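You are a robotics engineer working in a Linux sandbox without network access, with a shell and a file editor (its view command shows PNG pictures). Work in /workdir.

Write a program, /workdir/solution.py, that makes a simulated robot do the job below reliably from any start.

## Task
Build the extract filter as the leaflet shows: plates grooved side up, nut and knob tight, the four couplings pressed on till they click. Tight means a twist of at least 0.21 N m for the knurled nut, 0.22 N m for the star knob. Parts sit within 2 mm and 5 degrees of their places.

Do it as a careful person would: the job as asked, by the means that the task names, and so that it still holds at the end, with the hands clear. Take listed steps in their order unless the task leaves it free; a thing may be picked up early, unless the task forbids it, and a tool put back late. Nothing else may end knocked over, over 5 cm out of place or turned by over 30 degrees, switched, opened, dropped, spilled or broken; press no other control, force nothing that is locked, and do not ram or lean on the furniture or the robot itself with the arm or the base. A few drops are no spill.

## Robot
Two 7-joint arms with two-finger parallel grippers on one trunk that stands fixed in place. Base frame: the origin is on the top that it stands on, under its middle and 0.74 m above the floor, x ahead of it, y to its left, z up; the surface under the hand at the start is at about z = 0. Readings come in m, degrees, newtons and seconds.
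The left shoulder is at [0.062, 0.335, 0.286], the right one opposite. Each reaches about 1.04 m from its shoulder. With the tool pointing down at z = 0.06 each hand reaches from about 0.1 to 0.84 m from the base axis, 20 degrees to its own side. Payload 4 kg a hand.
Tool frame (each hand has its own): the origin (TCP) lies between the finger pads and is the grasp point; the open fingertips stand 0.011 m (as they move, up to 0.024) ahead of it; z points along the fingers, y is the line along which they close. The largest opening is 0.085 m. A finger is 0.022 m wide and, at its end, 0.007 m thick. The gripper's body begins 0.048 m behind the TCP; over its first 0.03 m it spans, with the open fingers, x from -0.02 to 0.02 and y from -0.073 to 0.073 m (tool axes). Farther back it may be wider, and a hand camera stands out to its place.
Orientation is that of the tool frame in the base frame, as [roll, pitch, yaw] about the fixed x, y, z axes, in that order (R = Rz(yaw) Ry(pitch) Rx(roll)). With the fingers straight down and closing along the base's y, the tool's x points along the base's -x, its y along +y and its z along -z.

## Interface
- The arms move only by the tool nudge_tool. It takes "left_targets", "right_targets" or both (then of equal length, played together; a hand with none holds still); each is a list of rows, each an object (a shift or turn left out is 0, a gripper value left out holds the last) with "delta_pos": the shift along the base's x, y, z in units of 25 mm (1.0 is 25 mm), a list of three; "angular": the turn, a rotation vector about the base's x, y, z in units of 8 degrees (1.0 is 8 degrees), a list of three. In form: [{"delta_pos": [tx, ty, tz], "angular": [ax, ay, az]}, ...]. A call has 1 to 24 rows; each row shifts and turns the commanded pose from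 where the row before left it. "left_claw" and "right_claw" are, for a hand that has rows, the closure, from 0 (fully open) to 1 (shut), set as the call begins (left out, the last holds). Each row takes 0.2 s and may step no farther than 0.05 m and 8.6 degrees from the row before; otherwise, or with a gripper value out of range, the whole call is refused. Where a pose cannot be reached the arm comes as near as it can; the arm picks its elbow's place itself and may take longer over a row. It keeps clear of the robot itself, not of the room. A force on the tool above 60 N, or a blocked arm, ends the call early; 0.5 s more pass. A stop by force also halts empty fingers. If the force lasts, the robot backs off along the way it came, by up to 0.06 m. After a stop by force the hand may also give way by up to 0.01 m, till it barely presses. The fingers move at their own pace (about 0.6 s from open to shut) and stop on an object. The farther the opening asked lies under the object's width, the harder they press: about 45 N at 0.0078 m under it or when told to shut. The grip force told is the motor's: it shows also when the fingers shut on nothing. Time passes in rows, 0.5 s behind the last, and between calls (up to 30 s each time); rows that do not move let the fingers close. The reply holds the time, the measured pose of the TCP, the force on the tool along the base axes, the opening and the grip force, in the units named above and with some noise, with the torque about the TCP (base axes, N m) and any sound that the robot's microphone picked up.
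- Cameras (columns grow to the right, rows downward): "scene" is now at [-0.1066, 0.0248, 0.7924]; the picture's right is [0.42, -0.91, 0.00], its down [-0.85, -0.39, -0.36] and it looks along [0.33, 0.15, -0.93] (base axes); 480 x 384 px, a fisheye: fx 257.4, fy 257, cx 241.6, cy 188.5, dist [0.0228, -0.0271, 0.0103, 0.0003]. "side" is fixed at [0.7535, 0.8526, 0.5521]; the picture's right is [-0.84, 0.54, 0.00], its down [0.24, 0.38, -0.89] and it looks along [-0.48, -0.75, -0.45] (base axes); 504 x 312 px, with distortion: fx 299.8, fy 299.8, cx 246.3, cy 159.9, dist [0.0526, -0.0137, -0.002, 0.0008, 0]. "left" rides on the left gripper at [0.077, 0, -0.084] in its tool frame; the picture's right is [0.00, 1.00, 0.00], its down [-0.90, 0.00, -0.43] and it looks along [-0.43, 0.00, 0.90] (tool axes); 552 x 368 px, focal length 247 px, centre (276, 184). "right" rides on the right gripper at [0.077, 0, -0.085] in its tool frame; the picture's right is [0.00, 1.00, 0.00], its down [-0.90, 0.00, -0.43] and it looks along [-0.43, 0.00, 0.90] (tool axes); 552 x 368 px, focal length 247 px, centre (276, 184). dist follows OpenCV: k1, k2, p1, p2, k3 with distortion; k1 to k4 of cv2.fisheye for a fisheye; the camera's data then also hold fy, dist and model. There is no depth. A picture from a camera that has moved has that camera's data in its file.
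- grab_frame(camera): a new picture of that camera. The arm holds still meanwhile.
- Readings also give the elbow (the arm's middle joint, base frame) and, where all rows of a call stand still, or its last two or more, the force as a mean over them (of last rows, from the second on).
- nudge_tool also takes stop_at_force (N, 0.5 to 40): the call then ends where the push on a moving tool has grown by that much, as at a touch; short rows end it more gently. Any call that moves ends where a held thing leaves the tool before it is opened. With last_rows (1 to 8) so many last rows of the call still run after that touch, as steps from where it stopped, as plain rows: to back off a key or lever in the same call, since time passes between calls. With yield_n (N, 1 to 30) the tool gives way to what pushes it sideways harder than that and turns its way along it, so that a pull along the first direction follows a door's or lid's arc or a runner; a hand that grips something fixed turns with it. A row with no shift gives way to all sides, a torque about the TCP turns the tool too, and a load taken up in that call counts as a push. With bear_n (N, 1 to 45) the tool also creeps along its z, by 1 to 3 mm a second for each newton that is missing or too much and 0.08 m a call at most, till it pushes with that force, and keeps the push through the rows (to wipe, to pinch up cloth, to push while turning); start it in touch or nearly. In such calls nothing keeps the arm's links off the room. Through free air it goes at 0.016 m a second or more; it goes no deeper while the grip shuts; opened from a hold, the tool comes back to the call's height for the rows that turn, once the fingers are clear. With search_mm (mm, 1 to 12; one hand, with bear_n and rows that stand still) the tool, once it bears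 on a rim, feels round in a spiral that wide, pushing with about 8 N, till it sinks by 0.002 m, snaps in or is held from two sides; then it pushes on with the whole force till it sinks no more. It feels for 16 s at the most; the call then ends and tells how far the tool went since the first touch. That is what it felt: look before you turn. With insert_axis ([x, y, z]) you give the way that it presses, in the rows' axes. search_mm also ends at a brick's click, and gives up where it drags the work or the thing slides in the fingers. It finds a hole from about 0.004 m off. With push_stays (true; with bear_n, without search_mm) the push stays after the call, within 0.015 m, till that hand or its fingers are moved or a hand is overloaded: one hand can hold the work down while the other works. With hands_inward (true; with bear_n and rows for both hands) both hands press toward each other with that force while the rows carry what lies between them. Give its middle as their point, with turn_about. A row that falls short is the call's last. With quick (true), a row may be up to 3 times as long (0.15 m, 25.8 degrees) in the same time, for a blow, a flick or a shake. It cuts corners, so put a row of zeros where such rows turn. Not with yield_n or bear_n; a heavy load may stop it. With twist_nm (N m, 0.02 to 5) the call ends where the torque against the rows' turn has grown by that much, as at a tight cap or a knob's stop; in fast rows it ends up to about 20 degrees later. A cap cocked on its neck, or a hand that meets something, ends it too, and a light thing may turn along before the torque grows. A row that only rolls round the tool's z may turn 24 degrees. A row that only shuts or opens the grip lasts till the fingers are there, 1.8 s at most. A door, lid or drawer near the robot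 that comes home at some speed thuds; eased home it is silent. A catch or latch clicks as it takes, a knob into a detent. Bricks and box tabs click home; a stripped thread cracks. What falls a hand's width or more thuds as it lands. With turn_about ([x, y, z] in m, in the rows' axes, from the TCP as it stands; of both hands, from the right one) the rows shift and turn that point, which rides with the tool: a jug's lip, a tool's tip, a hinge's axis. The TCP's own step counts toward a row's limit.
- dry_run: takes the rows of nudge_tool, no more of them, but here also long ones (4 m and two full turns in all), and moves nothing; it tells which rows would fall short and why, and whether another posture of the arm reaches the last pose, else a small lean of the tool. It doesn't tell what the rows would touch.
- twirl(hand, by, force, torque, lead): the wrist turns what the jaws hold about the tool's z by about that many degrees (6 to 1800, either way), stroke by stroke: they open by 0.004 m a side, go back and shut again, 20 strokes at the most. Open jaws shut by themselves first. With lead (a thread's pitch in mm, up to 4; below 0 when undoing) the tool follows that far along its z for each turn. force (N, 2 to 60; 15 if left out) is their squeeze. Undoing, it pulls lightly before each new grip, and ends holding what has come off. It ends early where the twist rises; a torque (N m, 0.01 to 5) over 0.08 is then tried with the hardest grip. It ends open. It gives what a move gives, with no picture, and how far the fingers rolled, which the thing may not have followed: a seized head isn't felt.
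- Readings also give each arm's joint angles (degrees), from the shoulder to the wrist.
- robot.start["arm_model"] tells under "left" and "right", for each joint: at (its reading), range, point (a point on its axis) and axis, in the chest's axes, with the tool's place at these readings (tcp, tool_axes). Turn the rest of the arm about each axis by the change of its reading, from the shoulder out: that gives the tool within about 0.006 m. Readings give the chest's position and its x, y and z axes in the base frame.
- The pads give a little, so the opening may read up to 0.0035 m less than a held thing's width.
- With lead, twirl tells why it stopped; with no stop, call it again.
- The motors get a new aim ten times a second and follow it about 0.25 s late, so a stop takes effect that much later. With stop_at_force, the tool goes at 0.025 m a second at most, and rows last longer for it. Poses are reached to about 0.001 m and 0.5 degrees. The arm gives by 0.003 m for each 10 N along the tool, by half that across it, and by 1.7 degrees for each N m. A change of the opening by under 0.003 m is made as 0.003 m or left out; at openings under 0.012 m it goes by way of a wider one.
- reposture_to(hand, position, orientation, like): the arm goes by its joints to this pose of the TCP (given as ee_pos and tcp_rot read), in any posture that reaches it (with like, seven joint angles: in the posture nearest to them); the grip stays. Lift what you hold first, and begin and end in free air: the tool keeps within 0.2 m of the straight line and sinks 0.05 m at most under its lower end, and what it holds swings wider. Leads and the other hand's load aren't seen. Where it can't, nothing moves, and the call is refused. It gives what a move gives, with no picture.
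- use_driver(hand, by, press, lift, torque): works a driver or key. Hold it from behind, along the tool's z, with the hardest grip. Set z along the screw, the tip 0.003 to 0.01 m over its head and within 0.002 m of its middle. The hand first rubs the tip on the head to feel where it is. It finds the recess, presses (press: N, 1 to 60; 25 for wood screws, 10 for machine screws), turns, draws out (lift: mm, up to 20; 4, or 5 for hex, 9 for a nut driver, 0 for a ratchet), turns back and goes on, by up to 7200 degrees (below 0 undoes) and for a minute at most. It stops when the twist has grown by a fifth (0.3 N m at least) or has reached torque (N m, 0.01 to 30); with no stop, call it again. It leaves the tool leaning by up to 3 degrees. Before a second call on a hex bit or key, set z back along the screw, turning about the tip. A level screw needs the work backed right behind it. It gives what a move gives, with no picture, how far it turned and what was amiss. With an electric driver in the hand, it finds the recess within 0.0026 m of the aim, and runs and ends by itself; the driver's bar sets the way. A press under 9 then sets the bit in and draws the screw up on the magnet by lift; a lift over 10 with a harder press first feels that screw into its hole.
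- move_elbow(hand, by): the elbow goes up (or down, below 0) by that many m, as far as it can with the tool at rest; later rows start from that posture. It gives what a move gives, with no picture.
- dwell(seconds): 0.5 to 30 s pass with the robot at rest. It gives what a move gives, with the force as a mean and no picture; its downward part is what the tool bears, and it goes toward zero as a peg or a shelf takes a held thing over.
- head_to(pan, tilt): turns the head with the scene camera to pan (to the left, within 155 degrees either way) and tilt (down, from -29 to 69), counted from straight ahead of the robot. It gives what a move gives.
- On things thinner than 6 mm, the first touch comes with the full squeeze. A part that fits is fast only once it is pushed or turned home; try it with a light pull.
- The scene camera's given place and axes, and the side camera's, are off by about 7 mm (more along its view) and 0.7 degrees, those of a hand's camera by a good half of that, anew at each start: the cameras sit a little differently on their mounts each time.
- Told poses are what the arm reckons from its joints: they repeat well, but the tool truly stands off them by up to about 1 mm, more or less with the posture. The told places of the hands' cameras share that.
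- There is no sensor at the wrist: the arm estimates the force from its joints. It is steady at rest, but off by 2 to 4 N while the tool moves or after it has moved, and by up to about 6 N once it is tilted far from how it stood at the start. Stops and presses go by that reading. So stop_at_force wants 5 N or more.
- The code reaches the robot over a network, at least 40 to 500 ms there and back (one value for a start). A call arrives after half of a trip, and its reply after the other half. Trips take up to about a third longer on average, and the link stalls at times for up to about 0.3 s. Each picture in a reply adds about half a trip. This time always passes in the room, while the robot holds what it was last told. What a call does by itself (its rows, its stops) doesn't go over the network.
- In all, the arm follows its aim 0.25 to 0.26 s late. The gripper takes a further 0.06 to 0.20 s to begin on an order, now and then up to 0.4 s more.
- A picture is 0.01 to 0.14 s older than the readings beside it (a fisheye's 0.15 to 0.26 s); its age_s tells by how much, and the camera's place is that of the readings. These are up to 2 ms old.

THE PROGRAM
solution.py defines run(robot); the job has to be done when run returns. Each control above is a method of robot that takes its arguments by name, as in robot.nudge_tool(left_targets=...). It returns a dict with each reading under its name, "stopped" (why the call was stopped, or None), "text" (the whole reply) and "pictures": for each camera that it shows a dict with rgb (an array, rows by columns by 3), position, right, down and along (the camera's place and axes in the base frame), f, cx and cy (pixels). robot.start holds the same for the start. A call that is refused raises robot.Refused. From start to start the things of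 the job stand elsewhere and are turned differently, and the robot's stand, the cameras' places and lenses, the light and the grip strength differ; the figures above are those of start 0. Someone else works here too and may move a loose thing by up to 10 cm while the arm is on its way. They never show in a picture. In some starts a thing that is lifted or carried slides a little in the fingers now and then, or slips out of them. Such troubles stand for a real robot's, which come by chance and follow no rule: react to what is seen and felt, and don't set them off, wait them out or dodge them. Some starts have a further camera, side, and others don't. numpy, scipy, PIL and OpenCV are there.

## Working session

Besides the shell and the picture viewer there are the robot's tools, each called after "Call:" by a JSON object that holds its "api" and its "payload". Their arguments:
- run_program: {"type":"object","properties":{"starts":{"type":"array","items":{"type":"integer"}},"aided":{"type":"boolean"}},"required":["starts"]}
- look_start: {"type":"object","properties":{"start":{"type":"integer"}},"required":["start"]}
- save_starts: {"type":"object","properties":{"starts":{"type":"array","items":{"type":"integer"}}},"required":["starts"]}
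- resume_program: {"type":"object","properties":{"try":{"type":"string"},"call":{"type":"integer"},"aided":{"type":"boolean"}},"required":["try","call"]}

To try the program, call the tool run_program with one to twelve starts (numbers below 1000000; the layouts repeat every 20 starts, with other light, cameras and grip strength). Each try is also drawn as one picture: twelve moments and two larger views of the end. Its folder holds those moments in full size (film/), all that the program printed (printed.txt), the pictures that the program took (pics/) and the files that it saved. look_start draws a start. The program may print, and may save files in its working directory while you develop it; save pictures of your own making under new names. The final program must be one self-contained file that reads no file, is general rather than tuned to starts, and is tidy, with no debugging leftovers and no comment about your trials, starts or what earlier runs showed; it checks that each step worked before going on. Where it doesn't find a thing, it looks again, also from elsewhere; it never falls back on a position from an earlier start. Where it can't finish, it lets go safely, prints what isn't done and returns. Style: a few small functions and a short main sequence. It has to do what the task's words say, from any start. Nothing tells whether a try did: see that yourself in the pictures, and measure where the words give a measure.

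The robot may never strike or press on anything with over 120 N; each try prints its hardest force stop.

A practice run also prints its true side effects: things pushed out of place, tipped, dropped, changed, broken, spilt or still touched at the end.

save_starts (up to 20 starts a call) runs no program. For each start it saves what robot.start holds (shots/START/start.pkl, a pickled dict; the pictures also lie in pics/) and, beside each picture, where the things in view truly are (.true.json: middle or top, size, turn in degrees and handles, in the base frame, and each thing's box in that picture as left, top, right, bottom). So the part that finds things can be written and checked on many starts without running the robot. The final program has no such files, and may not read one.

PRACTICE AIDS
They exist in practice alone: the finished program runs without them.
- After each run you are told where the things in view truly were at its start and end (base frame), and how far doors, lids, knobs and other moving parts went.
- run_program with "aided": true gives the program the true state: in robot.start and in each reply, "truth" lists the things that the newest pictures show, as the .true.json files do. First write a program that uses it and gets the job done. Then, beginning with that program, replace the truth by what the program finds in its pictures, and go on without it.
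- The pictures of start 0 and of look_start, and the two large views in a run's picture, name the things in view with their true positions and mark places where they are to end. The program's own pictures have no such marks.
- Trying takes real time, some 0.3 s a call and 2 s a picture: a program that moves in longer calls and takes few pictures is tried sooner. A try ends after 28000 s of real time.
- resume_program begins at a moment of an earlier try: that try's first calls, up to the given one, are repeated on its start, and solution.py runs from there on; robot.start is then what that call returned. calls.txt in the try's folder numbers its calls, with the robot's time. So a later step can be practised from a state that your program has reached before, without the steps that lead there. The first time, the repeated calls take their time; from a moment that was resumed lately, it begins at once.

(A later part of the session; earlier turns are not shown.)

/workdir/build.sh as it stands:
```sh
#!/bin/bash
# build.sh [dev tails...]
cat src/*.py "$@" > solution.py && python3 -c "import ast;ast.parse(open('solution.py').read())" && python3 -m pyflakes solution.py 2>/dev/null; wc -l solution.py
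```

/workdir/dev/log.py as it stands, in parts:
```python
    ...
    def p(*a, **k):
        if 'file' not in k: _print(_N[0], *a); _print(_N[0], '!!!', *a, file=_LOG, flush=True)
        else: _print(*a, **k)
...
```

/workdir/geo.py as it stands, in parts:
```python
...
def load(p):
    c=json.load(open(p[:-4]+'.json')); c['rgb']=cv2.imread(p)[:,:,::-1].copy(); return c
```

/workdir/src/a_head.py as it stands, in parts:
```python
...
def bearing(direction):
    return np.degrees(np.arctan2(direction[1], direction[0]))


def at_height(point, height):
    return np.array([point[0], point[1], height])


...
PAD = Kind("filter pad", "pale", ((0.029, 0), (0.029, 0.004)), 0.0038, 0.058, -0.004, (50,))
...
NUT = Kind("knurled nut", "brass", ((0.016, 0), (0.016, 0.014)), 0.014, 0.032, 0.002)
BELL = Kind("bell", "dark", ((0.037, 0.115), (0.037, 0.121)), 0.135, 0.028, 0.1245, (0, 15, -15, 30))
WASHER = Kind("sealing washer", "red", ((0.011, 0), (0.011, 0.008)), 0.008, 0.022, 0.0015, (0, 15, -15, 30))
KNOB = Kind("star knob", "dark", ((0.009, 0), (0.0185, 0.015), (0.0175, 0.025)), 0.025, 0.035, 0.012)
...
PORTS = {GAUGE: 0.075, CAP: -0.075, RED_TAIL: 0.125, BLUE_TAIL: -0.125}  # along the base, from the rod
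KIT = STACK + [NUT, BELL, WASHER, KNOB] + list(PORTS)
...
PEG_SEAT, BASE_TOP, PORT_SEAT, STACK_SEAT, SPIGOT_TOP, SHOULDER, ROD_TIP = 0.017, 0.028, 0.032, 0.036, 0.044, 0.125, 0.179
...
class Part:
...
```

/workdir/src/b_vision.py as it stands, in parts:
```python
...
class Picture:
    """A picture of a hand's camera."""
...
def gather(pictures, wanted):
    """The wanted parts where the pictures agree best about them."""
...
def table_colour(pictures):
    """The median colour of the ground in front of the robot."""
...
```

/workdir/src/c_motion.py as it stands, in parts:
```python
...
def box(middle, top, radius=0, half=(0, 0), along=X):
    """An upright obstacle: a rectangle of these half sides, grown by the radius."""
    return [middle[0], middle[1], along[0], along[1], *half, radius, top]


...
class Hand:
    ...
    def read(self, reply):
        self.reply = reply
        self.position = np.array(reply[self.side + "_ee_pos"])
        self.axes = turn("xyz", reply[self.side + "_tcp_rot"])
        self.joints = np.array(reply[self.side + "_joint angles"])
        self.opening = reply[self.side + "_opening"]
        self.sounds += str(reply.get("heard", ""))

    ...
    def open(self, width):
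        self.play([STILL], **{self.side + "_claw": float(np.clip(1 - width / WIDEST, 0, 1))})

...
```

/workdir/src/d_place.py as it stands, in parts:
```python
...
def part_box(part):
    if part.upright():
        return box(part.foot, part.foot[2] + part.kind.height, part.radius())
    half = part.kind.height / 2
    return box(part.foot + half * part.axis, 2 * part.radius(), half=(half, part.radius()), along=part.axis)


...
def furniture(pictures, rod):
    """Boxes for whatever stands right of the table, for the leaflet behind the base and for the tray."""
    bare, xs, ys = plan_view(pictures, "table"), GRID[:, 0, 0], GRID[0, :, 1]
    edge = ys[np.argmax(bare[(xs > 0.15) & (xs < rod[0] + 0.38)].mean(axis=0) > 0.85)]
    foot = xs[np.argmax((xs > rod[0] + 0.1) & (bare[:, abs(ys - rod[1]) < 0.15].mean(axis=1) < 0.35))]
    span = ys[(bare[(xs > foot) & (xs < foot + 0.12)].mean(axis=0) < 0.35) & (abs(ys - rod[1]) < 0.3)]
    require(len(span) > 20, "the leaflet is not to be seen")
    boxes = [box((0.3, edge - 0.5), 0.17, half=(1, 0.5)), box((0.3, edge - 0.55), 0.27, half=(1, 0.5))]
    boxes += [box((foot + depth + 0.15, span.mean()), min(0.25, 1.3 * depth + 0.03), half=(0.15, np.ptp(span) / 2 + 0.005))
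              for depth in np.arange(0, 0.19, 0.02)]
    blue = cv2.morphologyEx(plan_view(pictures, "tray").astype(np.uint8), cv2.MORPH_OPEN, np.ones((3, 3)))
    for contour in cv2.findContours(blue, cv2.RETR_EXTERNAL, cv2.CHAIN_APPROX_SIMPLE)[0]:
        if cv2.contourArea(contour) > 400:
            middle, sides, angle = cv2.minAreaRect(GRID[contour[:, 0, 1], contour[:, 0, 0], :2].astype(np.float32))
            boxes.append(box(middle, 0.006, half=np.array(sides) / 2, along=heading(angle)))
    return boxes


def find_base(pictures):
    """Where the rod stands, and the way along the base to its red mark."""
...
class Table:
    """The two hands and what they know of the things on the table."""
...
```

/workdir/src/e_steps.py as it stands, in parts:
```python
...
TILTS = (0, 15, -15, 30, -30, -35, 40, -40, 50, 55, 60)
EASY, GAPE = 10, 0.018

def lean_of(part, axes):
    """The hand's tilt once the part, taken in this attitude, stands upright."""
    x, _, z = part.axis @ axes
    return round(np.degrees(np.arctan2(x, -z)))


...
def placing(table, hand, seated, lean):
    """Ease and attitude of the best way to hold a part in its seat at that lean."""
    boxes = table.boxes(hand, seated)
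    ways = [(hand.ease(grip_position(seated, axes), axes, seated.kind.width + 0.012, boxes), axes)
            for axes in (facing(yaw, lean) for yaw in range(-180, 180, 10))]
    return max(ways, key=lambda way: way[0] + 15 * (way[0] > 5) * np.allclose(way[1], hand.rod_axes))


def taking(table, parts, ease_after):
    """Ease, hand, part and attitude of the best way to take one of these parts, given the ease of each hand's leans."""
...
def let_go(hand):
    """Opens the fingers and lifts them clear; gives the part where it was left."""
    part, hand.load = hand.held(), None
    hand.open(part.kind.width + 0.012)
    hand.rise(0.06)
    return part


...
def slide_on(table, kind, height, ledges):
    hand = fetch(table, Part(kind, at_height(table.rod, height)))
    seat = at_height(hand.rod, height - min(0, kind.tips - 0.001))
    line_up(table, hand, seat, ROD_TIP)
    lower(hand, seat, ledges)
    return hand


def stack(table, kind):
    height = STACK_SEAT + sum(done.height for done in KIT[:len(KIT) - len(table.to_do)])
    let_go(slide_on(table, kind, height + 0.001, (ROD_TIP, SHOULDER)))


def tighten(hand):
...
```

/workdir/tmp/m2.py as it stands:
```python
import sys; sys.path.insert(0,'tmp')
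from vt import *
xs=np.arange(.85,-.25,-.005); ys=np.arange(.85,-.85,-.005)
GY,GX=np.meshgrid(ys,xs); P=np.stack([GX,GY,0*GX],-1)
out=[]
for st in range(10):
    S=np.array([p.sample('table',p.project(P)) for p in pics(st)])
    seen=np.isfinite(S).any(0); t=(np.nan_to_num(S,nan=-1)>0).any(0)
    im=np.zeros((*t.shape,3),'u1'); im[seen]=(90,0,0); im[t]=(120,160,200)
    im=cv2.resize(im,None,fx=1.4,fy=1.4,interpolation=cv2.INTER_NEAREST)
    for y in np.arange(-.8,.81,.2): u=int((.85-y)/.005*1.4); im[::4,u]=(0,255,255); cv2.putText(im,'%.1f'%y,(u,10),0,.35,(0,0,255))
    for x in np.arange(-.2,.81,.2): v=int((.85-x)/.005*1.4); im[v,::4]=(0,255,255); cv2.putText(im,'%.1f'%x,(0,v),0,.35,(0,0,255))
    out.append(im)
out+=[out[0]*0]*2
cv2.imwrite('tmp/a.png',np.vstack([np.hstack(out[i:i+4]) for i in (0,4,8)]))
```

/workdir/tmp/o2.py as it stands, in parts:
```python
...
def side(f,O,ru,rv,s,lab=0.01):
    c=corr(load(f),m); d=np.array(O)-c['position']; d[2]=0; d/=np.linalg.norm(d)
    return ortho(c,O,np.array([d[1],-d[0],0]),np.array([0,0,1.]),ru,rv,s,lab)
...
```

```bash
cd /workdir; cat > tmp/pl.py <<'E'
import sys,glob,time,pickle; sys.path.insert(0,'.')
from geo import load
for f in sorted(glob.glob('src/*.py')): exec(open(f).read())
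np.set_printoptions(suppress=True,precision=3,linewidth=200)
def yt(ax): return '%d/%d' % (round(bearing(ax[:, 1]) - 90), round(np.degrees(np.arctan2(ax[2, 0], -ax[2, 2]))))
def table_of(st,run='007'):
    class R: start=pickle.load(open('shots/%d/start.pkl'%(st%20),'rb'))
    t=Table(R); P=[]
    for h in t.hands:
        own=[Picture(load(f),h) for f in sorted(glob.glob('runs/%s_start%d/pics/*%s.png'%(run,st,h.side))) if '000_' not in f][:3]
        h.table_colour=table_colour(own); P+=own
    t.rod,t.along=find_base(P); t.loose=gather(P,KIT)
    t.fixed=furniture(P,t.rod)+[box(t.rod, ROD_TIP, 0.005),box(t.rod, BASE_TOP, half=(0.142, 0.043), along=t.along),box(t.rod, 0.012, half=(0.105, 0.06), along=t.along)]
    t.fixed += [box(part.foot, 0.026, 0.005) for part in t.loose if part.kind is PAD]
    return t,P
if __name__=='__main__':
  for st in map(int,sys.argv[1:]):
    t,P=table_of(st); t0=time.time()
    F=np.array(t.fixed); print(st,'rod',t.rod,round(bearing(t.along),1),'edge %.3f foot %.3f leaflet y %.3f +-%.3f'%(F[0,1]+.5,F[2,0]-.15,F[2,1],F[2,5]),'tray',F[12,[0,1,4,5]])
    z=.036; out=[]
    for k in KIT:
        seat=at_height(t.rod+PORTS.get(k,0)*t.along,{NUT:.122,BELL:.028,WASHER:.163,KNOB:.177}.get(k,.032 if k in PORTS else z)); z+=k.height
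        pl={(h,l):placing(t,h,Part(k,seat),l) for h in t.hands for l in k.leans}
        parts=[p for p in t.loose if p.kind is k]
        d=taking(t,parts,lambda h,l:pl.get((h,l),(0,))[0])
        s=k.name.split()[-1][:4]+':'
        if np.isfinite(d[0]): s+='%s%d(%s>%s)'%(d[1].side[0],d[0],yt(d[3]),yt(pl[d[1],lean_of(d[2],d[3])][1]))
        if d[0]<EASY:
            d=taking(t,parts,lambda h,l:30); s+='**%s%d(%s)@%s'%(d[1].side[0],d[0],yt(d[3]),d[2].foot[:2].round(2))
        out.append(s); t.loose.remove(d[2])
        if k is BELL: t.fixed += [box(t.rod, 0.15, .037), box(t.rod, 0.2, 0.02)]
        if k in PORTS: t.fixed.append(part_box(Part(k,seat)))
    print('   ',' '.join(o for i,o in enumerate(out) if st==0 or '**' in o or i>14),round(time.time()-t0))
E
python3 tmp/pl.py 0 1 2 3 4 5 6 7 8 9
```

```text
0 rod [0.291 0.11  0.   ] 89.8 edge -0.635 foot 0.495 leaflet y 0.120 +-0.210 tray [0.258 0.394 0.127 0.08 ]
    plat:r12(-260/50>-20/50) pad:r18(-20/50>-20/50) plat:r18(0/50>-20/50) pad:r18(-40/50>-20/50) plat:l9(-20/50>30/50)**r34(-70/-35)@[ 0.26 -0.1 ] pad:r18(-60/50>-20/50) plat:l9(-200/50>30/50)**r31(-50/-40)@[ 0.01 -0.23] pad:r19(-50/50>-30/50) plat:l10(-20/50>40/50) pad:r19(-60/50>-30/50) disc:l11(30/50>40/50) nut:r18(-200/0>-180/0) bell:r48(-260/-15>-220/-15) wash:r47(-180/-15>-10/-15) knob:r15(70/0>-160/0) gaug:l24(-110/-15>-120/-15) cap:r21(-20/30>-60/30) tail:l7(46/-30>-260/60)**l37(-134/-30)@[0.43 0.45] tail:l11(-44/-30>20/60) 2
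1 rod [0.297 0.009 0.   ] 89.6 edge -0.685 foot 0.480 leaflet y -0.020 +-0.210 tray [0.247 0.296 0.081 0.125]
    plat:r9(-190/50>-30/50)**r32(-180/0)@[0.4  0.06] gaug:l24(-150/-15>-120/-15) cap:l29(-180/-15>90/-15) tail:l19(-50/50>-110/-40) tail:l22(-78/-40>20/50) 2
2 rod [0.29  0.007 0.   ] 90.2 edge -0.700 foot 0.490 leaflet y -0.055 +-0.210 tray [0.285 0.345 0.125 0.08 ]
    plat:r6(-70/50>-240/50)**r35(-120/-30)@[ 0.25 -0.17] plat:r0(-30/50>-240/50)**l32(-200/-15)@[ 0.19 -0.03] gaug:r39(-50/-15>-90/-15) cap:l31(-130/-15>90/-15) tail:l-27(40/-40>40/50)**l36(-140/-15)@[0.57 0.23] tail:l-67(-30/-40>20/50)**r31(-210/-35)@[0.13 0.22] 2
3 rod [0.24  0.158 0.   ] 90.1 edge -0.575 foot 0.440 leaflet y 0.133 +-0.208 tray [0.234 0.464 0.128 0.082]
    plat:l6(-40/50>30/50)**l10(-40/60)@[ 0.01 -0.1 ] plat:l6(50/50>30/50)**r33(-140/-40)@[ 0.18 -0.31] disc:l7(30/50>30/50)**r36(-110/-40)@[ 0.27 -0.22] gaug:l11(-240/30>60/30) cap:l31(-110/-15>90/-15) tail:l-136(-54/55>-110/-35)**l36(-54/-40)@[-0.    0.46] tail:l13(-131/-30>-100/60) 2
4 rod [0.294 0.109 0.   ] 89.9 edge -0.480 foot 0.490 leaflet y 0.110 +-0.210 tray [0.342 0.468 0.127 0.081]
    plat:r8(0/50>-20/50)**l34(-220/-35)@[0.12 0.04] plat:l-7(-20/50>40/50)**r22(0/0)@[0.2  0.09] gaug:l25(-80/-15>-120/-15) cap:r17(-130/-15>-240/-15) tail:l-55(-5/-35>-260/55)**r27(-185/-35)@[0.15 0.24] tail:l-70(21/-30>20/60)**r33(-159/0)@[0.45 0.15] 2
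5 rod [0.288 0.002 0.   ] 90.1 edge -0.590 foot 0.490 leaflet y 0.013 +-0.208 tray [0.28  0.3   0.08  0.125]
    plat:l1(-30/50>30/50)**r25(-140/-15)@[0.18 0.  ] gaug:l22(-170/-15>-120/-15) cap:l28(-140/-15>90/-15) tail:l15(-256/50>-110/-40) tail:l24(-244/-40>20/50) 2
6 rod [0.291 0.019 0.   ] 89.8 edge -0.585 foot 0.490 leaflet y 0.013 +-0.218 tray [0.218 0.322 0.126 0.08 ]
    plat:r2(-70/50>-30/50)**r35(-90/-40)@[ 0.2  -0.21] knob:r6(-160/0>-160/0)**r37(-130/-40)@[ 0.33 -0.38] gaug:l24(-170/-15>-120/-15) cap:l29(-180/-15>90/-15) tail:l9(-84/-40>40/50)**l35(-264/-30)@[0.41 0.13] tail:l3(-61/-30>20/60)**l36(-241/-30)@[0.39 0.2 ] 2
7 rod [0.291 0.012 0.   ] 90.1 edge -0.685 foot 0.495 leaflet y -0.012 +-0.213 tray [0.302 0.315 0.081 0.125]
    plat:l8(-10/50>30/50)**r34(-130/-30)@[ 0.17 -0.02] wash:l-5(20/30>70/30)**l2(0/40)@[0.36 0.01] knob:r-26(-220/0>-160/0)**l29(-220/-40)@[ 0.02 -0.1 ] gaug:l23(-120/-15>-120/-15) cap:l26(-260/-15>90/-15) tail:l11(70/50>-110/-40) tail:l18(-69/-40>20/50) 2
8 rod [0.29  0.011 0.   ] 90.2 edge -0.695 foot 0.495 leaflet y 0.050 +-0.210 tray [0.262 0.356 0.081 0.128]
    plat:r-12(40/50>-250/50)**r20(-10/15)@[ 0.2  -0.01] knob:r-10(-180/0>-220/0)**r37(-180/-40)@[ 0.24 -0.41] gaug:l22(-180/-15>-120/-15) cap:r14(0/30>-50/30) tail:l-197(28/-30>30/60)**r32(-152/-15)@[0.18 0.08] tail:l19(-251/-40>20/50) 2
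9 rod [0.295 0.109 0.   ] 89.8 edge -0.620 foot 0.495 leaflet y 0.190 +-0.215 tray [0.262 0.403 0.127 0.08 ]
    plat:l9(-110/50>30/50)**r34(-90/-30)@[ 0.28 -0.09] knob:r-55(-150/0>-130/0)**r31(-110/-40)@[ 0.08 -0.23] gaug:l23(-180/-15>-120/-15) cap:l32(-210/-15>90/-15) tail:l14(-92/-35>-260/55) tail:r-1(-28/-30>-20/60)**r10(-28/-15)@[0.39 0.22] 2
```

```bash
cd /workdir; python3 - <<'E'
s=open('src/d_place.py').read()
s=s.replace('''    edge = ys[np.argmax(bare[(xs > 0.15) & (xs < rod[0] + 0.38)].mean(axis=0) > 0.85)]
''','''    covered = bare[(xs > 0.15) & (xs < rod[0] + 0.38)].mean(axis=0) < 0.6
    edge = ys[covered & (ys < rod[1] - 0.45)].max(initial=ys[0])
''')
open('src/d_place.py','w').write(s)
s=open('src/e_steps.py').read()
s=s.replace('EASY, GAPE = 10,','EASY, GAPE = 6,')
s=s.replace('''    let_go(slide_on(table, kind, height + 0.001, (ROD_TIP, SHOULDER)))
''','''    let_go(slide_on(table, kind, height + 0.001, (ROD_TIP, SHOULDER)))
    table.fixed.append(part_box(Part(kind, at_height(table.rod, height))))
''')
open('src/e_steps.py','w').write(s)
E
python3 tmp/pl.py 0 1 2 3 4 5 6 7 8 9 | grep rod | cut -c1-50; ./build.sh dev/log.py
```

```text
0 rod [0.291 0.11  0.   ] 89.8 edge -0.500 foot 0.
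1 rod [0.297 0.009 0.   ] 89.6 edge -0.610 foot 0.
2 rod [0.29  0.007 0.   ] 90.2 edge -0.605 foot 0.
3 rod [0.24  0.158 0.   ] 90.1 edge -0.450 foot 0.
4 rod [0.294 0.109 0.   ] 89.9 edge -0.490 foot 0.
5 rod [0.288 0.002 0.   ] 90.1 edge -0.595 foot 0.
6 rod [0.291 0.019 0.   ] 89.8 edge -0.590 foot 0.
7 rod [0.291 0.012 0.   ] 90.1 edge -0.600 foot 0.
8 rod [0.29  0.011 0.   ] 90.2 edge -0.605 foot 0.
9 rod [0.295 0.109 0.   ] 89.8 edge -0.500 foot 0.
924 solution.py
```

```bash
cd /workdir; python3 tmp/m2.py; python3 - <<'E'
import cv2
a=cv2.imread('/workdir/tmp/a.png'); H,W=308,476
import numpy as np
t=[a[r*H:(r+1)*H,c*W+320:(c+1)*W] for r in range(3) for c in range(4)][:10]
cv2.imwrite('/workdir/tmp/a.png',np.hstack(t))
E
```

```text
(no output)
```

View /workdir/tmp/a.png

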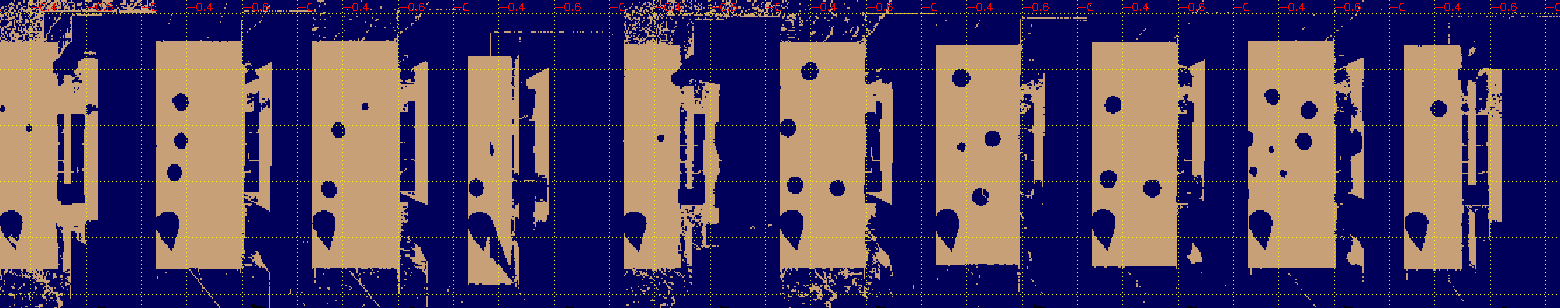

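```bash
cd /workdir; python3 - <<'E'
s=open('src/d_place.py').read()
s=s.replace('''    covered = bare[(xs > 0.15) & (xs < rod[0] + 0.38)].mean(axis=0) < 0.6
    edge = ys[covered & (ys < rod[1] - 0.45)].max(initial=ys[0])
''','''    step_down = np.gradient(bare[(xs > 0.15) & (xs < rod[0] + 0.38)].mean(axis=0)) > 0.1
    edge = ys[step_down & (ys < rod[1] - 0.5)].max(initial=ys[0])
''')
open('src/d_place.py','w').write(s)
E
python3 tmp/pl.py 0 1 2 3 4 5 6 7 8 9 | grep rod | cut -c1-50; ./build.sh dev/log.py
```

```text
0 rod [0.291 0.11  0.   ] 89.8 edge -0.490 foot 0.
1 rod [0.297 0.009 0.   ] 89.6 edge -0.600 foot 0.
2 rod [0.29  0.007 0.   ] 90.2 edge -0.600 foot 0.
3 rod [0.24  0.158 0.   ] 90.1 edge -0.445 foot 0.
4 rod [0.294 0.109 0.   ] 89.9 edge -0.485 foot 0.
5 rod [0.288 0.002 0.   ] 90.1 edge -0.590 foot 0.
6 rod [0.291 0.019 0.   ] 89.8 edge -0.585 foot 0.
7 rod [0.291 0.012 0.   ] 90.1 edge -0.590 foot 0.
8 rod [0.29  0.011 0.   ] 90.2 edge -0.595 foot 0.
9 rod [0.295 0.109 0.   ] 89.8 edge -0.495 foot 0.
924 solution.py
```

Call:
{"api": "run_program", "payload": {"starts": [0]}}

```text
start 0: the program ran to its end; ended at 1767 s after 908 calls; force stops 0; side effects: none; picture: runs/019_start0/film.png
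truly, at the start (base frame, m): outlet plate middle [0.262, -0.102, 0.005], turned 9.0 degrees; filter pad middle [0.226, 0.486, 0.019], turned -95.0 degrees; inlet plate middle [0.018, -0.226, 0.005], turned 73.0 degrees; filter pad middle [0.218, 0.398, 0.019], turned -95.0 degrees; outlet plate middle [0.409, -0.135, 0.005], turned 78.0 degrees; filter pad middle [0.21, 0.31, 0.019], turned -95.0 degrees; inlet plate middle [0.127, 0.208, 0.005], turned 64.0 degrees; filter pad middle [0.302, 0.434, 0.019], turned -95.0 degrees; outlet plate middle [0.112, -0.044, 0.005], turned -75.0 degrees; filter pad middle [0.293, 0.347, 0.019], turned -95.0 degrees; pressure disc middle [0.266, -0.245, 0.005], turned 150.0 degrees; filter bell middle [0.532, -0.192, 0.068], turned 133.0 degrees; sealing washer middle [0.461, -0.298, 0.004], turned -111.0 degrees; knurled nut middle [0.167, 0.062, 0.007], turned 64.0 degrees; star knob middle [0.394, -0.389, 0.013], turned -110.0 degrees; inlet tail middle [0.411, 0.437, 0.011], turned -135.0 degrees
truly, at the end (base frame, m): outlet plate middle [0.29, 0.11, 0.097], turned -100.0 degrees; filter pad middle [0.29, 0.11, 0.09], turned -56.0 degrees; inlet plate middle [0.29, 0.11, 0.083], turned 163.0 degrees; filter pad middle [0.29, 0.11, 0.076], turned -74.0 degrees; outlet plate middle [0.29, 0.11, 0.041], turned -40.0 degrees; filter pad middle [0.291, 0.11, 0.104], turned -94.0 degrees; inlet plate middle [0.291, 0.11, 0.055], turned 45.0 degrees; filter pad middle [0.29, 0.11, 0.062], turned -56.0 degrees; outlet plate middle [0.29, 0.11, 0.069], turned -166.0 degrees; filter pad middle [0.291, 0.11, 0.048], turned -74.0 degrees; pressure disc middle [0.289, 0.11, 0.111], turned 10.0 degrees; filter bell middle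 [0.29, 0.11, 0.096], turned 174.0 degrees; knurled nut middle [0.29, 0.11, 0.123], turned 137.0 degrees; star knob middle [0.394, -0.389, 0.013], turned -110.0 degrees; inlet tail middle [0.411, 0.437, 0.011], turned -135.0 degrees; pressure gauge middle [0.566, 0.399, 0.021], turned -134.0 degrees
160 Setback: the filter pad did not go down to its place
455 Setback: the knurled nut has moved
518 Setback: the bell has moved
565 Setback: the bell has moved
603 Setback: the bell has moved
650 Setback: the bell has moved
722 Setback: the sealing washer did not go down to its place
775 Setback: the left arm found no way to its place
812 Setback: the left arm found no way to its place
861 Setback: the left arm found no way to its place
900 Setback: the left arm found no way to its place
900 Not fitted: sealing washer, star knob, gauge, drain cap, red tail, blue tail
```

```bash
cd /workdir; ls runs/019_start0 | head -8; grep -n -E "calibrate|sight_rod|reposture|!!!|twirl" runs/019_start0/log.txt | cut -c1-230
```

```text
calls.txt
film
film.png
fit_041.jpg
fit_065.jpg
fit_076.jpg
fit_079.jpg
fit_088.jpg
65:41 calibrate right [-3.9984 -0.9307  5.9817] [-0.1393  0.3577 -0.1492] 90.00391833410133
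66:41 fit sight_rod seal of the base [0.2891 0.1092 0.    ] shift mm [-1.6 -2.   0. ] match 0.94
67:41 sight_rod right [0.2891 0.1092 0.    ]
88:65 calibrate left [-0.2673  1.7752 -2.5018] [ 0.0314  0.2135 -0.1353] 89.8143837512387
89:65 fit sight_rod seal of the base [0.2894 0.11   0.    ] shift mm [-1.2 -1.1  0. ] match 0.94
90:65 sight_rod left [0.2894 0.11   0.    ]
132:86 reposture r 162.8 [0.2965 0.1061 0.3807] yaw -20 tilt 49 F [-0.2, 0.0, 0.1] op 0.0572 foot [0.2889 0.1089 0.3583]   [ 36.1  39.5  -3.2  56.2 -41.8 109.1 115.6]
226:160 !!! Setback: the filter pad did not go down to its place
232:168 reposture r 296.5 [ 0.4375 -0.1532  0.3796] yaw -260 tilt 50 F [1.5, -1.2, -1.5] op 0.0559 foot [ 0.44   -0.1603  0.3622]   [  51.5   32.     1.8   69.7   37.9  110.6 -126.7]
276:211 reposture r 363.6 [0.2998 0.0192 0.3803] yaw -89 tilt 11 F [0.2, 0.9, -0.4] op 0.0848    [48.1  8.2 -2.  85.2 -7.5 77.6 41.1]
332:241 reposture l 418.7 [ 0.1176 -0.0461  0.3801] yaw -20 tilt 50 F [-1.5, -0.6, 0.3] op 0.0853    [ 57.5  32.9  -1.5  68.2 -32.  117.5 135.9]
346:255 reposture l 446.7 [0.2866 0.1025 0.38  ] yaw -109 tilt 49 F [-1.1, -0.4, 0.1] op 0.0575 foot [0.2893 0.11   0.3574]   [  72.3   24.1    0.9   82.4   30.5  113.  -139.9]
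399:301 reposture l 538.1 [ 0.009  -0.2222  0.3799] yaw -199 tilt 50 F [1.5, -0.2, 2.1] op 0.0705    [  93.6   46.4  -61.4   64.5   83.1  116.3 -115.6]
463:356 reposture l 638.6 [ 0.2687 -0.102   0.38  ] yaw 0 tilt 49 F [0.8, 0.7, 2.0] op 0.0707    [ 31.2  51.7 -42.6  41.4 -14.6 117.2 108. ]
477:369 reposture l 664.8 [0.2865 0.1023 0.3799] yaw -109 tilt 50 F [-1.0, 0.1, 0.6] op 0.0572 foot [0.2893 0.1098 0.3574]   [  72.5   24.3    0.8   82.5   30.8  113.1 -139.9]
498:389 reposture r 709.5 [ 0.4351 -0.1503  0.3795] yaw -259 tilt 49 F [1.7, -2.2, -1.7] op 0.0705    [  51.7   32.     1.4   69.6   37.9  110.8 -126.9]
512:403 reposture r 737.4 [0.2963 0.1069 0.38  ] yaw -19 tilt 50 F [-1.5, 0.3, 0.0] op 0.0559 foot [0.2892 0.1095 0.3578]   [ 36.   39.8  -3.6  56.  -41.8 109.3 115.6]
545:432 reposture l 794.1 [0.2868 0.1023 0.3799] yaw -109 tilt 49 F [-1.9, 1.1, -1.3] op 0.0581 foot [0.2894 0.1096 0.3565]   [  72.5   24.2    1.    82.5   30.6  112.9 -139.6]
572:455 !!! Setback: the knurled nut has moved
588:471 reposture l 872.3 [0.3001 0.1202 0.3796] yaw 89 tilt 12 F [0.5, -0.3, 2.2] op 0.0853    [ 27.2  -4.6  -3.4  98.8 -10.7  79.6  60.9]
637:504 twirl 860.0 None [0.2901, 0.1099, 0.1453] 
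639:506 twirl 720.0 None [0.2901, 0.1095, 0.1426] 
641:508 twirl 720.0 None [0.2901, 0.1095, 0.1421] 
643:510 twirl 119.0 the twist at the wrist rose to the torque asked for [0.2904, 0.1095, 0.1431] 
662:518 !!! Setback: the bell has moved
729:565 !!! Setback: the bell has moved
758:593 reposture r 1249.8 [ 0.2998 -0.1199  0.3797] yaw -90 tilt 12 F [-0.8, 0.1, 0.5] op 0.0848    [ 28.7  -4.4  -2.   98.6 -10.8  79.8  60.5]
786:603 !!! Setback: the bell has moved
853:650 !!! Setback: the bell has moved
882:678 reposture r 1377.5 [ 0.3003 -0.1199  0.3802] yaw -90 tilt 11 F [-0.4, 0.8, -0.8] op 0.0848    [ 30.1  -4.5  -1.   98.6 -10.3  79.7  60.1]
957:722 !!! Setback: the sealing washer did not go down to its place
1028:775 !!! Setback: the left arm found no way to its place
1032:780 reposture l 1558.8 [0.3401 0.56   0.3998] yaw -269 tilt 12 F [-0.8, -1.4, 3.0] op 0.0853    [-45.2  12.8   1.7  76.1  -8.5 100.1 135.9]
1082:812 !!! Setback: the left arm found no way to its place
1086:817 reposture l 1620.3 [0.3401 0.5601 0.4001] yaw -269 tilt 12 F [0.1, -2.1, 3.0] op 0.0853    [-47.7  12.7  -1.5  76.1  -8.   99.9 135.4]
1148:861 !!! Setback: the left arm found no way to its place
1152:866 reposture l 1698.1 [0.3408 0.5603 0.4   ] yaw 89 tilt 12 F [-0.4, -2.1, 2.9] op 0.0853    [-48.7  12.9  -3.   75.9  -7.7  99.9 135.2]
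1178:890 reposture r 1725.4 [ 0.3001 -0.1204  0.38  ] yaw -90 tilt 12 F [0.4, 0.0, 0.2] op 0.0853    [ 25.3  -4.6  -5.   98.7 -10.9  79.7  60.8]
1204:900 !!! Setback: the left arm found no way to its place
1205:900 !!! Not fitted: sealing washer, star knob, gauge, drain cap, red tail, blue tail
1209:905 reposture l 1764.7 [0.3405 0.5595 0.4001] yaw 89 tilt 12 F [0.7, -2.5, 1.0] op 0.0853    [-47.8  12.9  -1.6  75.9  -8.1 100.1 135.5]
```

View /workdir/runs/019_start0/film.png

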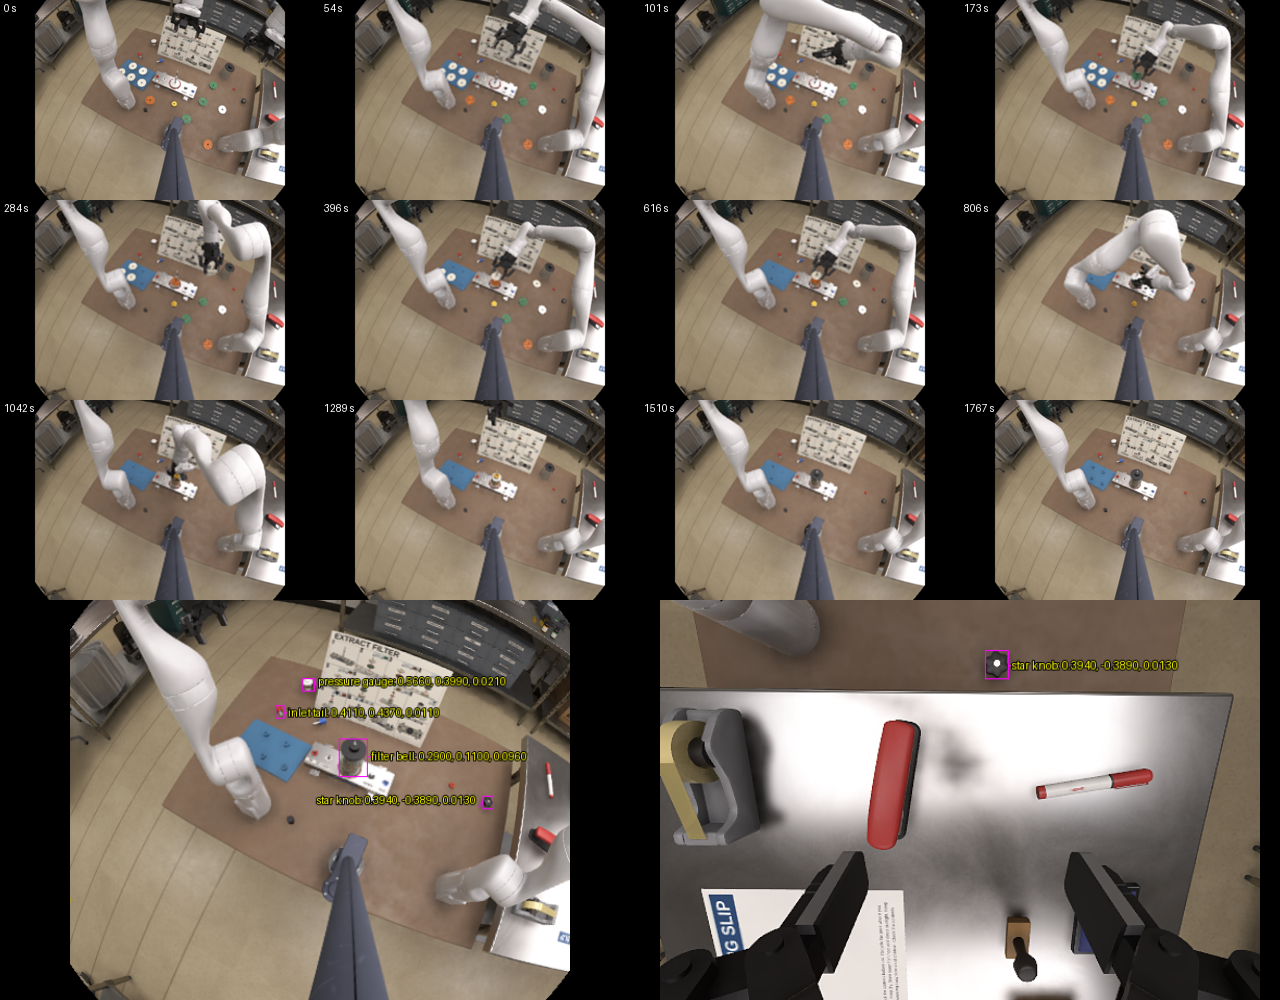

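```bash
cd /workdir/runs/019_start0; ls -l --time-style=full-iso fit_041.jpg fit_4[45]*.jpg fit_51*.jpg log.txt | awk '{print $7,$9}' | head -12; cut -c1-200 log.txt | sed 's/stopped in row/STOP/; s/ (.* hand): the force on the tool changed.*\([0-9]\+ \[\)/ F \1/' | awk '$1>=66 && $1<=160' | grep -v -E "^ |placing"
```

```text
23:39:40.840201296 fit_041.jpg
23:55:28.252987231 fit_452.jpg
23:55:32.951323336 fit_455.jpg
00:01:43.248914575 fit_515.jpg
00:01:46.607103104 fit_518.jpg
00:09:36.320307227 log.txt
66 play l 113.2 [0.2875 0.1037 0.3996] yaw -110 tilt 49 F [-0.5, -0.4, -0.1] op 0.0853    4 []
69 play l 124.6 [0.3396 0.5602 0.3999] yaw -269 tilt 12 F [1.4, -0.7, -0.4] op 0.0853    49 []
70 play l 125.4 [0.3401 0.56   0.4   ] yaw -269 tilt 12 F [0.3, -0.4, 1.1] op 0.0853    1 []
70 travel [-48.1  12.9  -2.4  75.9  -7.7 100.  134.9] [-46.  13.   0.  76.  -8. 100. 136.]
73 play r 137.0 [ 0.4068 -0.1282  0.3989] yaw -260 tilt 49 F [2.1, -0.9, -2.6] op 0.0853    50 []
74 play r 139.2 [ 0.4069 -0.1278  0.092 ] yaw -259 tilt 49 F [0.7, -1.6, -1.8] op 0.0853    7 []
74 travel [  72.5   56.2   30.5   89.4   13.8   72.2 -134.7] [  55.   53.   -0.   89.   33.   80. -154.]
75 play r 140.2 [ 0.4065 -0.1285  0.0926] yaw -259 tilt 49 F [1.3, -1.6, -2.1] op 0.0764    1 ['right_claw']
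76 fit take green plate [ 0.4088 -0.1361  0.    ] shift mm [1. 0. 0.] match 1.00
77 play r 142.4 [ 0.4077 -0.1278  0.053 ] yaw -259 tilt 49 F [1.1, -1.5, -1.1] op 0.0764    1 ['stop_at_force']
78 play r 144.2 [ 0.4075 -0.1283  0.0221] yaw -260 tilt 50 F [1.7, -1.7, -1.1] op 0.0759    1 ['stop_at_force']
79 fit take green plate [ 0.4089 -0.1357 -0.0001] shift mm [ 0.1  0.4 -0.1] match 1.00
80 play r 145.9 [ 0.4074 -0.1281  0.0224] yaw -260 tilt 50 F [1.6, -1.6, -0.5] op 0.0572    1 ['right_claw']
81 play r 146.7 [ 0.4072 -0.1286  0.0624] yaw -260 tilt 49 F [1.6, -0.9, -2.1] op 0.0572 foot [ 0.4086 -0.1366  0.04  ]   1 []
82 play r 148.4 [ 0.407  -0.1285  0.2667] yaw -260 tilt 50 F [0.4, -1.3, -1.9] op 0.0572 foot [ 0.4085 -0.1366  0.2443]   5 []
84 play r 158.7 [0.2971 0.1065 0.266 ] yaw -20 tilt 50 F [-0.8, -1.7, 1.8] op 0.0572 foot [0.2895 0.1094 0.2436]   46 []
85 play r 159.8 [0.2972 0.1066 0.3801] yaw -20 tilt 50 F [0.0, -0.6, 1.1] op 0.0572 foot [0.2896 0.1094 0.3577]   3 []
86 reposture r 162.8 [0.2965 0.1061 0.3807] yaw -20 tilt 49 F [-0.2, 0.0, 0.1] op 0.0572 foot [0.2889 0.1089 0.3583]   [ 36.1  39.5  -3.2  56.2 -41.8 109.1 115.6]
87 play r 164.1 [0.2977 0.1065 0.2205] yaw -20 tilt 50 F [-0.7, -0.8, 0.9] op 0.0572 foot [0.29   0.1093 0.1981]   4 []
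87 travel [ 36.2  47.2  -2.5  72.2 -39.   91.9 131.6] [ 38.  47.  -0.  73. -40.  92. 132.]
88 fit line_up green plate [0.2888 0.1088 0.1983] shift mm [-1.2 -0.5  0.1] match 0.83
89 play r 165.0 [0.2976 0.1071 0.2136] yaw -19 tilt 50 F [-1.1, 0.5, 2.2] op 0.0572 foot [0.2887 0.1094 0.1914]   1 []
90 play r 166.0 [0.2974 0.107  0.2056] yaw -20 tilt 49 F [-0.2, 0.1, 1.6] op 0.0572 foot [0.2886 0.1093 0.1833]   1 ['stop_at_force']
91 play r 168.4 [0.2984 0.1065 0.1972] yaw -19 tilt 49 F [-0.8, 0.4, 1.2] op 0.0572 foot [0.2896 0.1088 0.1749]   9 ['stop_at_force']
92 play r 170.8 [0.298  0.1074 0.1506] yaw -19 tilt 49 F [-1.0, 0.2, 2.3] op 0.0572 foot [0.2892 0.1097 0.1283]   2 ['stop_at_force']
93 play r 172.9 [0.2984 0.1065 0.1435] yaw -20 tilt 49 F [-1.1, 0.4, 2.6] op 0.0572 foot [0.2896 0.1088 0.1212]   8 ['stop_at_force']
94 play r 176.8 [0.2976 0.1067 0.0595] yaw -19 tilt 49 F [-2.0, 0.2, 2.3] op 0.0572 foot [0.2888 0.109  0.0372]   2 ['stop_at_force']
95 play r 177.8 [0.2975 0.1067 0.0594] yaw -19 tilt 49 F [-1.9, 0.3, 2.3] op 0.0699    1 ['right_claw']
96 play r 178.7 [0.2985 0.1064 0.1202] yaw -20 tilt 49 F [0.0, 0.2, 1.4] op 0.0699    2 []
96 taking 18.3 right filter pad [0.2926 0.3463 0.017 ] yaw -39 tilt 49
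97 play r 180.2 [0.2982 0.1069 0.225 ] yaw -19 tilt 49 F [0.6, -0.1, 1.2] op 0.0699    3 []
98 play r 181.9 [0.2979 0.3412 0.225 ] yaw -39 tilt 50 F [-0.4, 0.4, 0.9] op 0.0699    6 []
99 play r 183.2 [0.2996 0.3406 0.1034] yaw -40 tilt 50 F [-1.0, 1.1, 0.9] op 0.0699    3 []
99 travel [ 49.9  67.4  -2.3  50.4 -51.8  71.1 110.9] [ 51.  67.  -0.  50. -54.  72. 111.]
100 play r 184.2 [0.2993 0.3404 0.1044] yaw -40 tilt 50 F [-0.6, 0.9, 0.9] op 0.0759    1 ['right_claw']
101 fit take filter pad [0.2918 0.3459 0.017 ] shift mm [-0.8 -0.4  0. ] match 1.00
102 play r 186.4 [0.2982 0.3413 0.0632] yaw -40 tilt 50 F [-0.4, 0.8, 1.6] op 0.0759    1 ['stop_at_force']
103 play r 188.2 [0.2974 0.341  0.0338] yaw -39 tilt 49 F [-1.0, 1.0, 1.2] op 0.0759    1 ['stop_at_force']
104 fit take filter pad [0.292  0.3462 0.017 ] shift mm [0.2 0.3 0. ] match 1.00
105 play r 189.4 [0.2973 0.341  0.0343] yaw -39 tilt 49 F [-1.3, 1.1, 1.4] op 0.0575    1 ['right_claw']
106 play r 190.3 [0.2981 0.3407 0.0742] yaw -39 tilt 49 F [-2.0, 0.1, 1.0] op 0.0575 foot [0.2924 0.3455 0.0569]   1 []
107 play r 192.0 [0.2972 0.3407 0.2614] yaw -39 tilt 49 F [-1.3, 1.0, 1.2] op 0.0575 foot [0.2915 0.3454 0.2441]   5 []
108 play r 194.5 [0.2958 0.1064 0.2617] yaw -20 tilt 49 F [-0.6, 0.7, 1.2] op 0.0575 foot [0.2888 0.109  0.2444]   9 []
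109 play r 195.5 [0.2968 0.1059 0.2159] yaw -20 tilt 50 F [-1.4, -0.3, 1.0] op 0.0575 foot [0.2897 0.1085 0.1987]   2 []
109 travel [ 35.9  47.3  -3.1  72.8 -38.7  91.  131.8] [ 38.  47.  -0.  73. -40.  92. 133.]
110 fit line_up filter pad [0.289  0.1073 0.1987] shift mm [-0.8 -1.2 -0. ] match 0.56
111 play r 196.3 [0.2963 0.1091 0.208 ] yaw -20 tilt 50 F [-0.3, -0.1, 1.6] op 0.0575 foot [0.2885 0.1105 0.1908]   1 []
112 play r 197.2 [0.2974 0.1072 0.2   ] yaw -20 tilt 50 F [0.0, -0.6, 1.7] op 0.0575 foot [0.2896 0.1086 0.1828]   1 ['stop_at_force']
113 play r 199.3 [0.2971 0.1081 0.1923] yaw -20 tilt 50 F [-1.0, -0.1, 1.5] op 0.0575 foot [0.2893 0.1095 0.1751]   8 ['stop_at_force']
114 play r 201.7 [0.2959 0.1079 0.1463] yaw -20 tilt 50 F [-2.0, -0.3, 2.2] op 0.0575 foot [0.2881 0.1093 0.1291]   2 ['stop_at_force']
115 play r 204.0 [0.2966 0.1079 0.1427] yaw -20 tilt 50 F [-2.2, 0.4, 2.1] op 0.0575 foot [0.2888 0.1093 0.1255] STOP 9 F 9 ['stop_at_force']
116 play r 216.6 [0.2967 0.1077 0.0635] yaw -20 tilt 50 F [-1.0, -0.3, 2.6] op 0.0575 foot [0.2889 0.1091 0.0463]   2 ['bear_n', 'search_mm', 'insert_axis']
117 play r 217.7 [0.2967 0.1077 0.0634] yaw -20 tilt 50 F [-0.8, -0.2, 1.7] op 0.0705    1 ['right_claw']
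118 play r 218.7 [0.2972 0.1079 0.1233] yaw -20 tilt 49 F [-0.1, 1.0, 0.7] op 0.0705    2 []
118 taking 18.1 right orange plate [0.1255 0.2086 0.    ] yaw 0 tilt 49
119 play r 219.7 [0.2966 0.108  0.1984] yaw -20 tilt 49 F [-1.3, 0.8, 1.3] op 0.0705    2 []
120 play r 221.4 [0.1336 0.2085 0.1979] yaw 0 tilt 50 F [-0.7, -1.7, 0.5] op 0.0705    6 []
121 play r 222.6 [0.1328 0.2091 0.0927] yaw 0 tilt 50 F [-0.1, -0.8, 1.9] op 0.0705    3 []
121 travel [ 55.8  62.7  -9.1  65.1 -35.   81.9 132.8] [ 60.  62.  -0.  65. -42.  85. 136.]
122 play r 223.5 [0.133  0.2088 0.0925] yaw 0 tilt 50 F [-0.1, -0.7, 1.8] op 0.0764    1 ['right_claw']
123 fit take orange plate [0.1263 0.2075 0.    ] shift mm [ 0.8 -1.2  0. ] match 1.00
124 play r 225.8 [0.1342 0.2079 0.0524] yaw 0 tilt 50 F [-1.7, -0.4, 2.5] op 0.0764    1 ['stop_at_force']
125 play r 227.5 [0.134  0.2074 0.0225] yaw 0 tilt 49 F [0.1, 0.3, 0.7] op 0.0764    1 ['stop_at_force']
126 fit take orange plate [0.1263 0.2073 0.    ] shift mm [-0.1 -0.1  0. ] match 1.00
127 play r 228.7 [0.134  0.2072 0.0223] yaw 0 tilt 49 F [-0.2, 0.0, 0.9] op 0.0575    1 ['right_claw']
128 play r 229.5 [0.1334 0.2072 0.0631] yaw 0 tilt 49 F [-1.0, -1.0, 0.1] op 0.0575 foot [0.1257 0.2071 0.0408]   1 []
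129 play r 231.2 [0.1341 0.2066 0.2663] yaw 0 tilt 49 F [-0.8, -0.1, 0.9] op 0.0575 foot [0.1264 0.2065 0.244 ]   5 []
130 play r 232.7 [0.2968 0.1067 0.266 ] yaw -20 tilt 49 F [-1.2, -0.1, 1.9] op 0.0575 foot [0.2896 0.1095 0.2437]   5 []
131 play r 233.5 [0.2964 0.1068 0.2214] yaw -19 tilt 50 F [-1.5, -0.5, 0.7] op 0.0575 foot [0.2891 0.1094 0.1991]   1 []
131 travel [ 35.3  47.1  -4.5  72.3 -38.   91.2 130.7] [ 38.  47.  -0.  73. -40.  92. 132.]
132 fit line_up orange plate [0.2878 0.1088 0.1993] shift mm [-1.3 -0.6  0.1] match 0.92
133 play r 234.3 [0.2973 0.1069 0.2133] yaw -19 tilt 50 F [-1.6, 0.1, 1.1] op 0.0575 foot [0.2887 0.1089 0.1912]   1 []
134 play r 235.2 [0.2979 0.107  0.2048] yaw -19 tilt 50 F [-0.9, 0.7, 1.1] op 0.0575 foot [0.2893 0.109  0.1827]   1 ['stop_at_force']
135 play r 237.3 [0.2978 0.1072 0.1972] yaw -19 tilt 50 F [-0.3, 0.6, 1.8] op 0.0575 foot [0.2892 0.1091 0.1751]   8 ['stop_at_force']
136 play r 239.8 [0.2978 0.1073 0.1507] yaw -19 tilt 50 F [-0.7, -0.4, 1.7] op 0.0575 foot [0.2892 0.1093 0.1286]   2 ['stop_at_force']
137 play r 241.9 [0.2974 0.1073 0.1434] yaw -19 tilt 50 F [-0.1, 0.2, 2.4] op 0.0575 foot [0.2888 0.1092 0.1213]   8 ['stop_at_force']
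138 play r 245.3 [0.2975 0.1074 0.0727] yaw -19 tilt 50 F [-1.0, 0.3, 1.7] op 0.0575 foot [0.2889 0.1094 0.0506]   2 ['stop_at_force']
139 play r 246.4 [0.2975 0.1073 0.0725] yaw -19 tilt 50 F [-0.9, 0.1, 1.9] op 0.0705    1 ['right_claw']
140 play r 247.3 [0.2974 0.1068 0.133 ] yaw -19 tilt 49 F [-1.1, 1.1, 0.8] op 0.0705    2 []
140 taking 18.7 right filter pad [0.2087 0.3098 0.017 ] yaw -20 tilt 49
141 play r 248.6 [0.2979 0.1074 0.2231] yaw -19 tilt 49 F [-0.8, 0.9, 0.5] op 0.0705    3 []
142 play r 250.4 [0.2161 0.307  0.2219] yaw -19 tilt 49 F [-0.3, -0.7, 0.0] op 0.0705    6 []
143 play r 251.8 [0.2156 0.3077 0.1059] yaw -20 tilt 50 F [-1.1, 0.8, 0.9] op 0.0705    3 []
143 travel [ 53.4  68.2  -6.2  48.5 -43.5  81.1 117.6] [ 56.  68.  -0.  48. -48.  83. 119.]
144 play r 252.7 [0.2156 0.3071 0.1049] yaw -20 tilt 50 F [-1.2, 0.2, 0.4] op 0.0764    1 ['right_claw']
145 fit take filter pad [0.2078 0.3092 0.017 ] shift mm [-0.9 -0.6  0. ] match 1.00
146 play r 255.1 [0.216  0.3061 0.0639] yaw -19 tilt 50 F [-1.4, 0.6, 1.4] op 0.0764    1 ['stop_at_force']
147 play r 256.9 [0.2147 0.3068 0.0344] yaw -19 tilt 50 F [-1.3, 0.9, 2.2] op 0.0764    1 ['stop_at_force']
148 fit take filter pad [0.2077 0.3094 0.017 ] shift mm [-0.1  0.2  0. ] match 1.00
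149 play r 258.4 [0.2147 0.3067 0.0344] yaw -19 tilt 50 F [-1.3, 0.8, 2.2] op 0.0559    1 ['right_claw']
150 play r 259.1 [0.2139 0.3062 0.0734] yaw -19 tilt 49 F [-1.5, 0.1, 0.5] op 0.0559 foot [0.2071 0.3086 0.056 ]   1 []
151 play r 260.7 [0.2141 0.3069 0.2625] yaw -19 tilt 49 F [-0.8, 0.2, 0.8] op 0.0559 foot [0.2073 0.3093 0.2451]   5 []
152 play r 262.6 [0.296  0.1062 0.2617] yaw -20 tilt 50 F [-2.5, 0.3, 1.2] op 0.0559 foot [0.2891 0.1087 0.2443]   6 []
153 play r 263.6 [0.2962 0.1065 0.2159] yaw -20 tilt 50 F [-0.3, -0.8, 1.2] op 0.0559 foot [0.2893 0.1091 0.1985]   2 []
153 travel [ 35.   47.3  -4.6  73.1 -38.1  90.2 131.4] [ 38.  47.  -0.  73. -40.  92. 133.]
154 fit line_up filter pad [0.2887 0.108  0.1985] shift mm [-0.6 -1.1 -0. ] match 0.52
155 play r 264.4 [0.2971 0.1081 0.2078] yaw -19 tilt 49 F [-0.8, -0.2, 1.0] op 0.0559 foot [0.2896 0.1093 0.1904]   1 []
156 play r 265.2 [0.2964 0.1078 0.2012] yaw -19 tilt 49 F [0.2, 0.8, 1.5] op 0.0559 foot [0.2889 0.109  0.1838]   1 ['stop_at_force']
157 play r 267.6 [0.2967 0.1077 0.1915] yaw -19 tilt 49 F [-0.7, 0.1, 1.9] op 0.0559 foot [0.2892 0.1089 0.1741]   9 ['stop_at_force']
158 play r 269.9 [0.2959 0.1083 0.1472] yaw -19 tilt 49 F [-1.2, -0.3, 1.8] op 0.0559 foot [0.2884 0.1095 0.1298]   2 ['stop_at_force']
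159 play r 272.3 [0.2969 0.1085 0.1381] yaw -19 tilt 50 F [-3.8, -1.8, 2.1] op 0.0559 foot [0.2894 0.1097 0.1207]   9 ['stop_at_force']
160 play r 273.5 [0.2967 0.1082 0.1319] yaw -19 tilt 49 F [-1.3, -1.3, 3.1] op 0.0559 foot [0.2892 0.1094 0.1145] STOP 1 F 2 ['stop_at_force']
160 !!! Setback: the filter pad did not go down to its place
```

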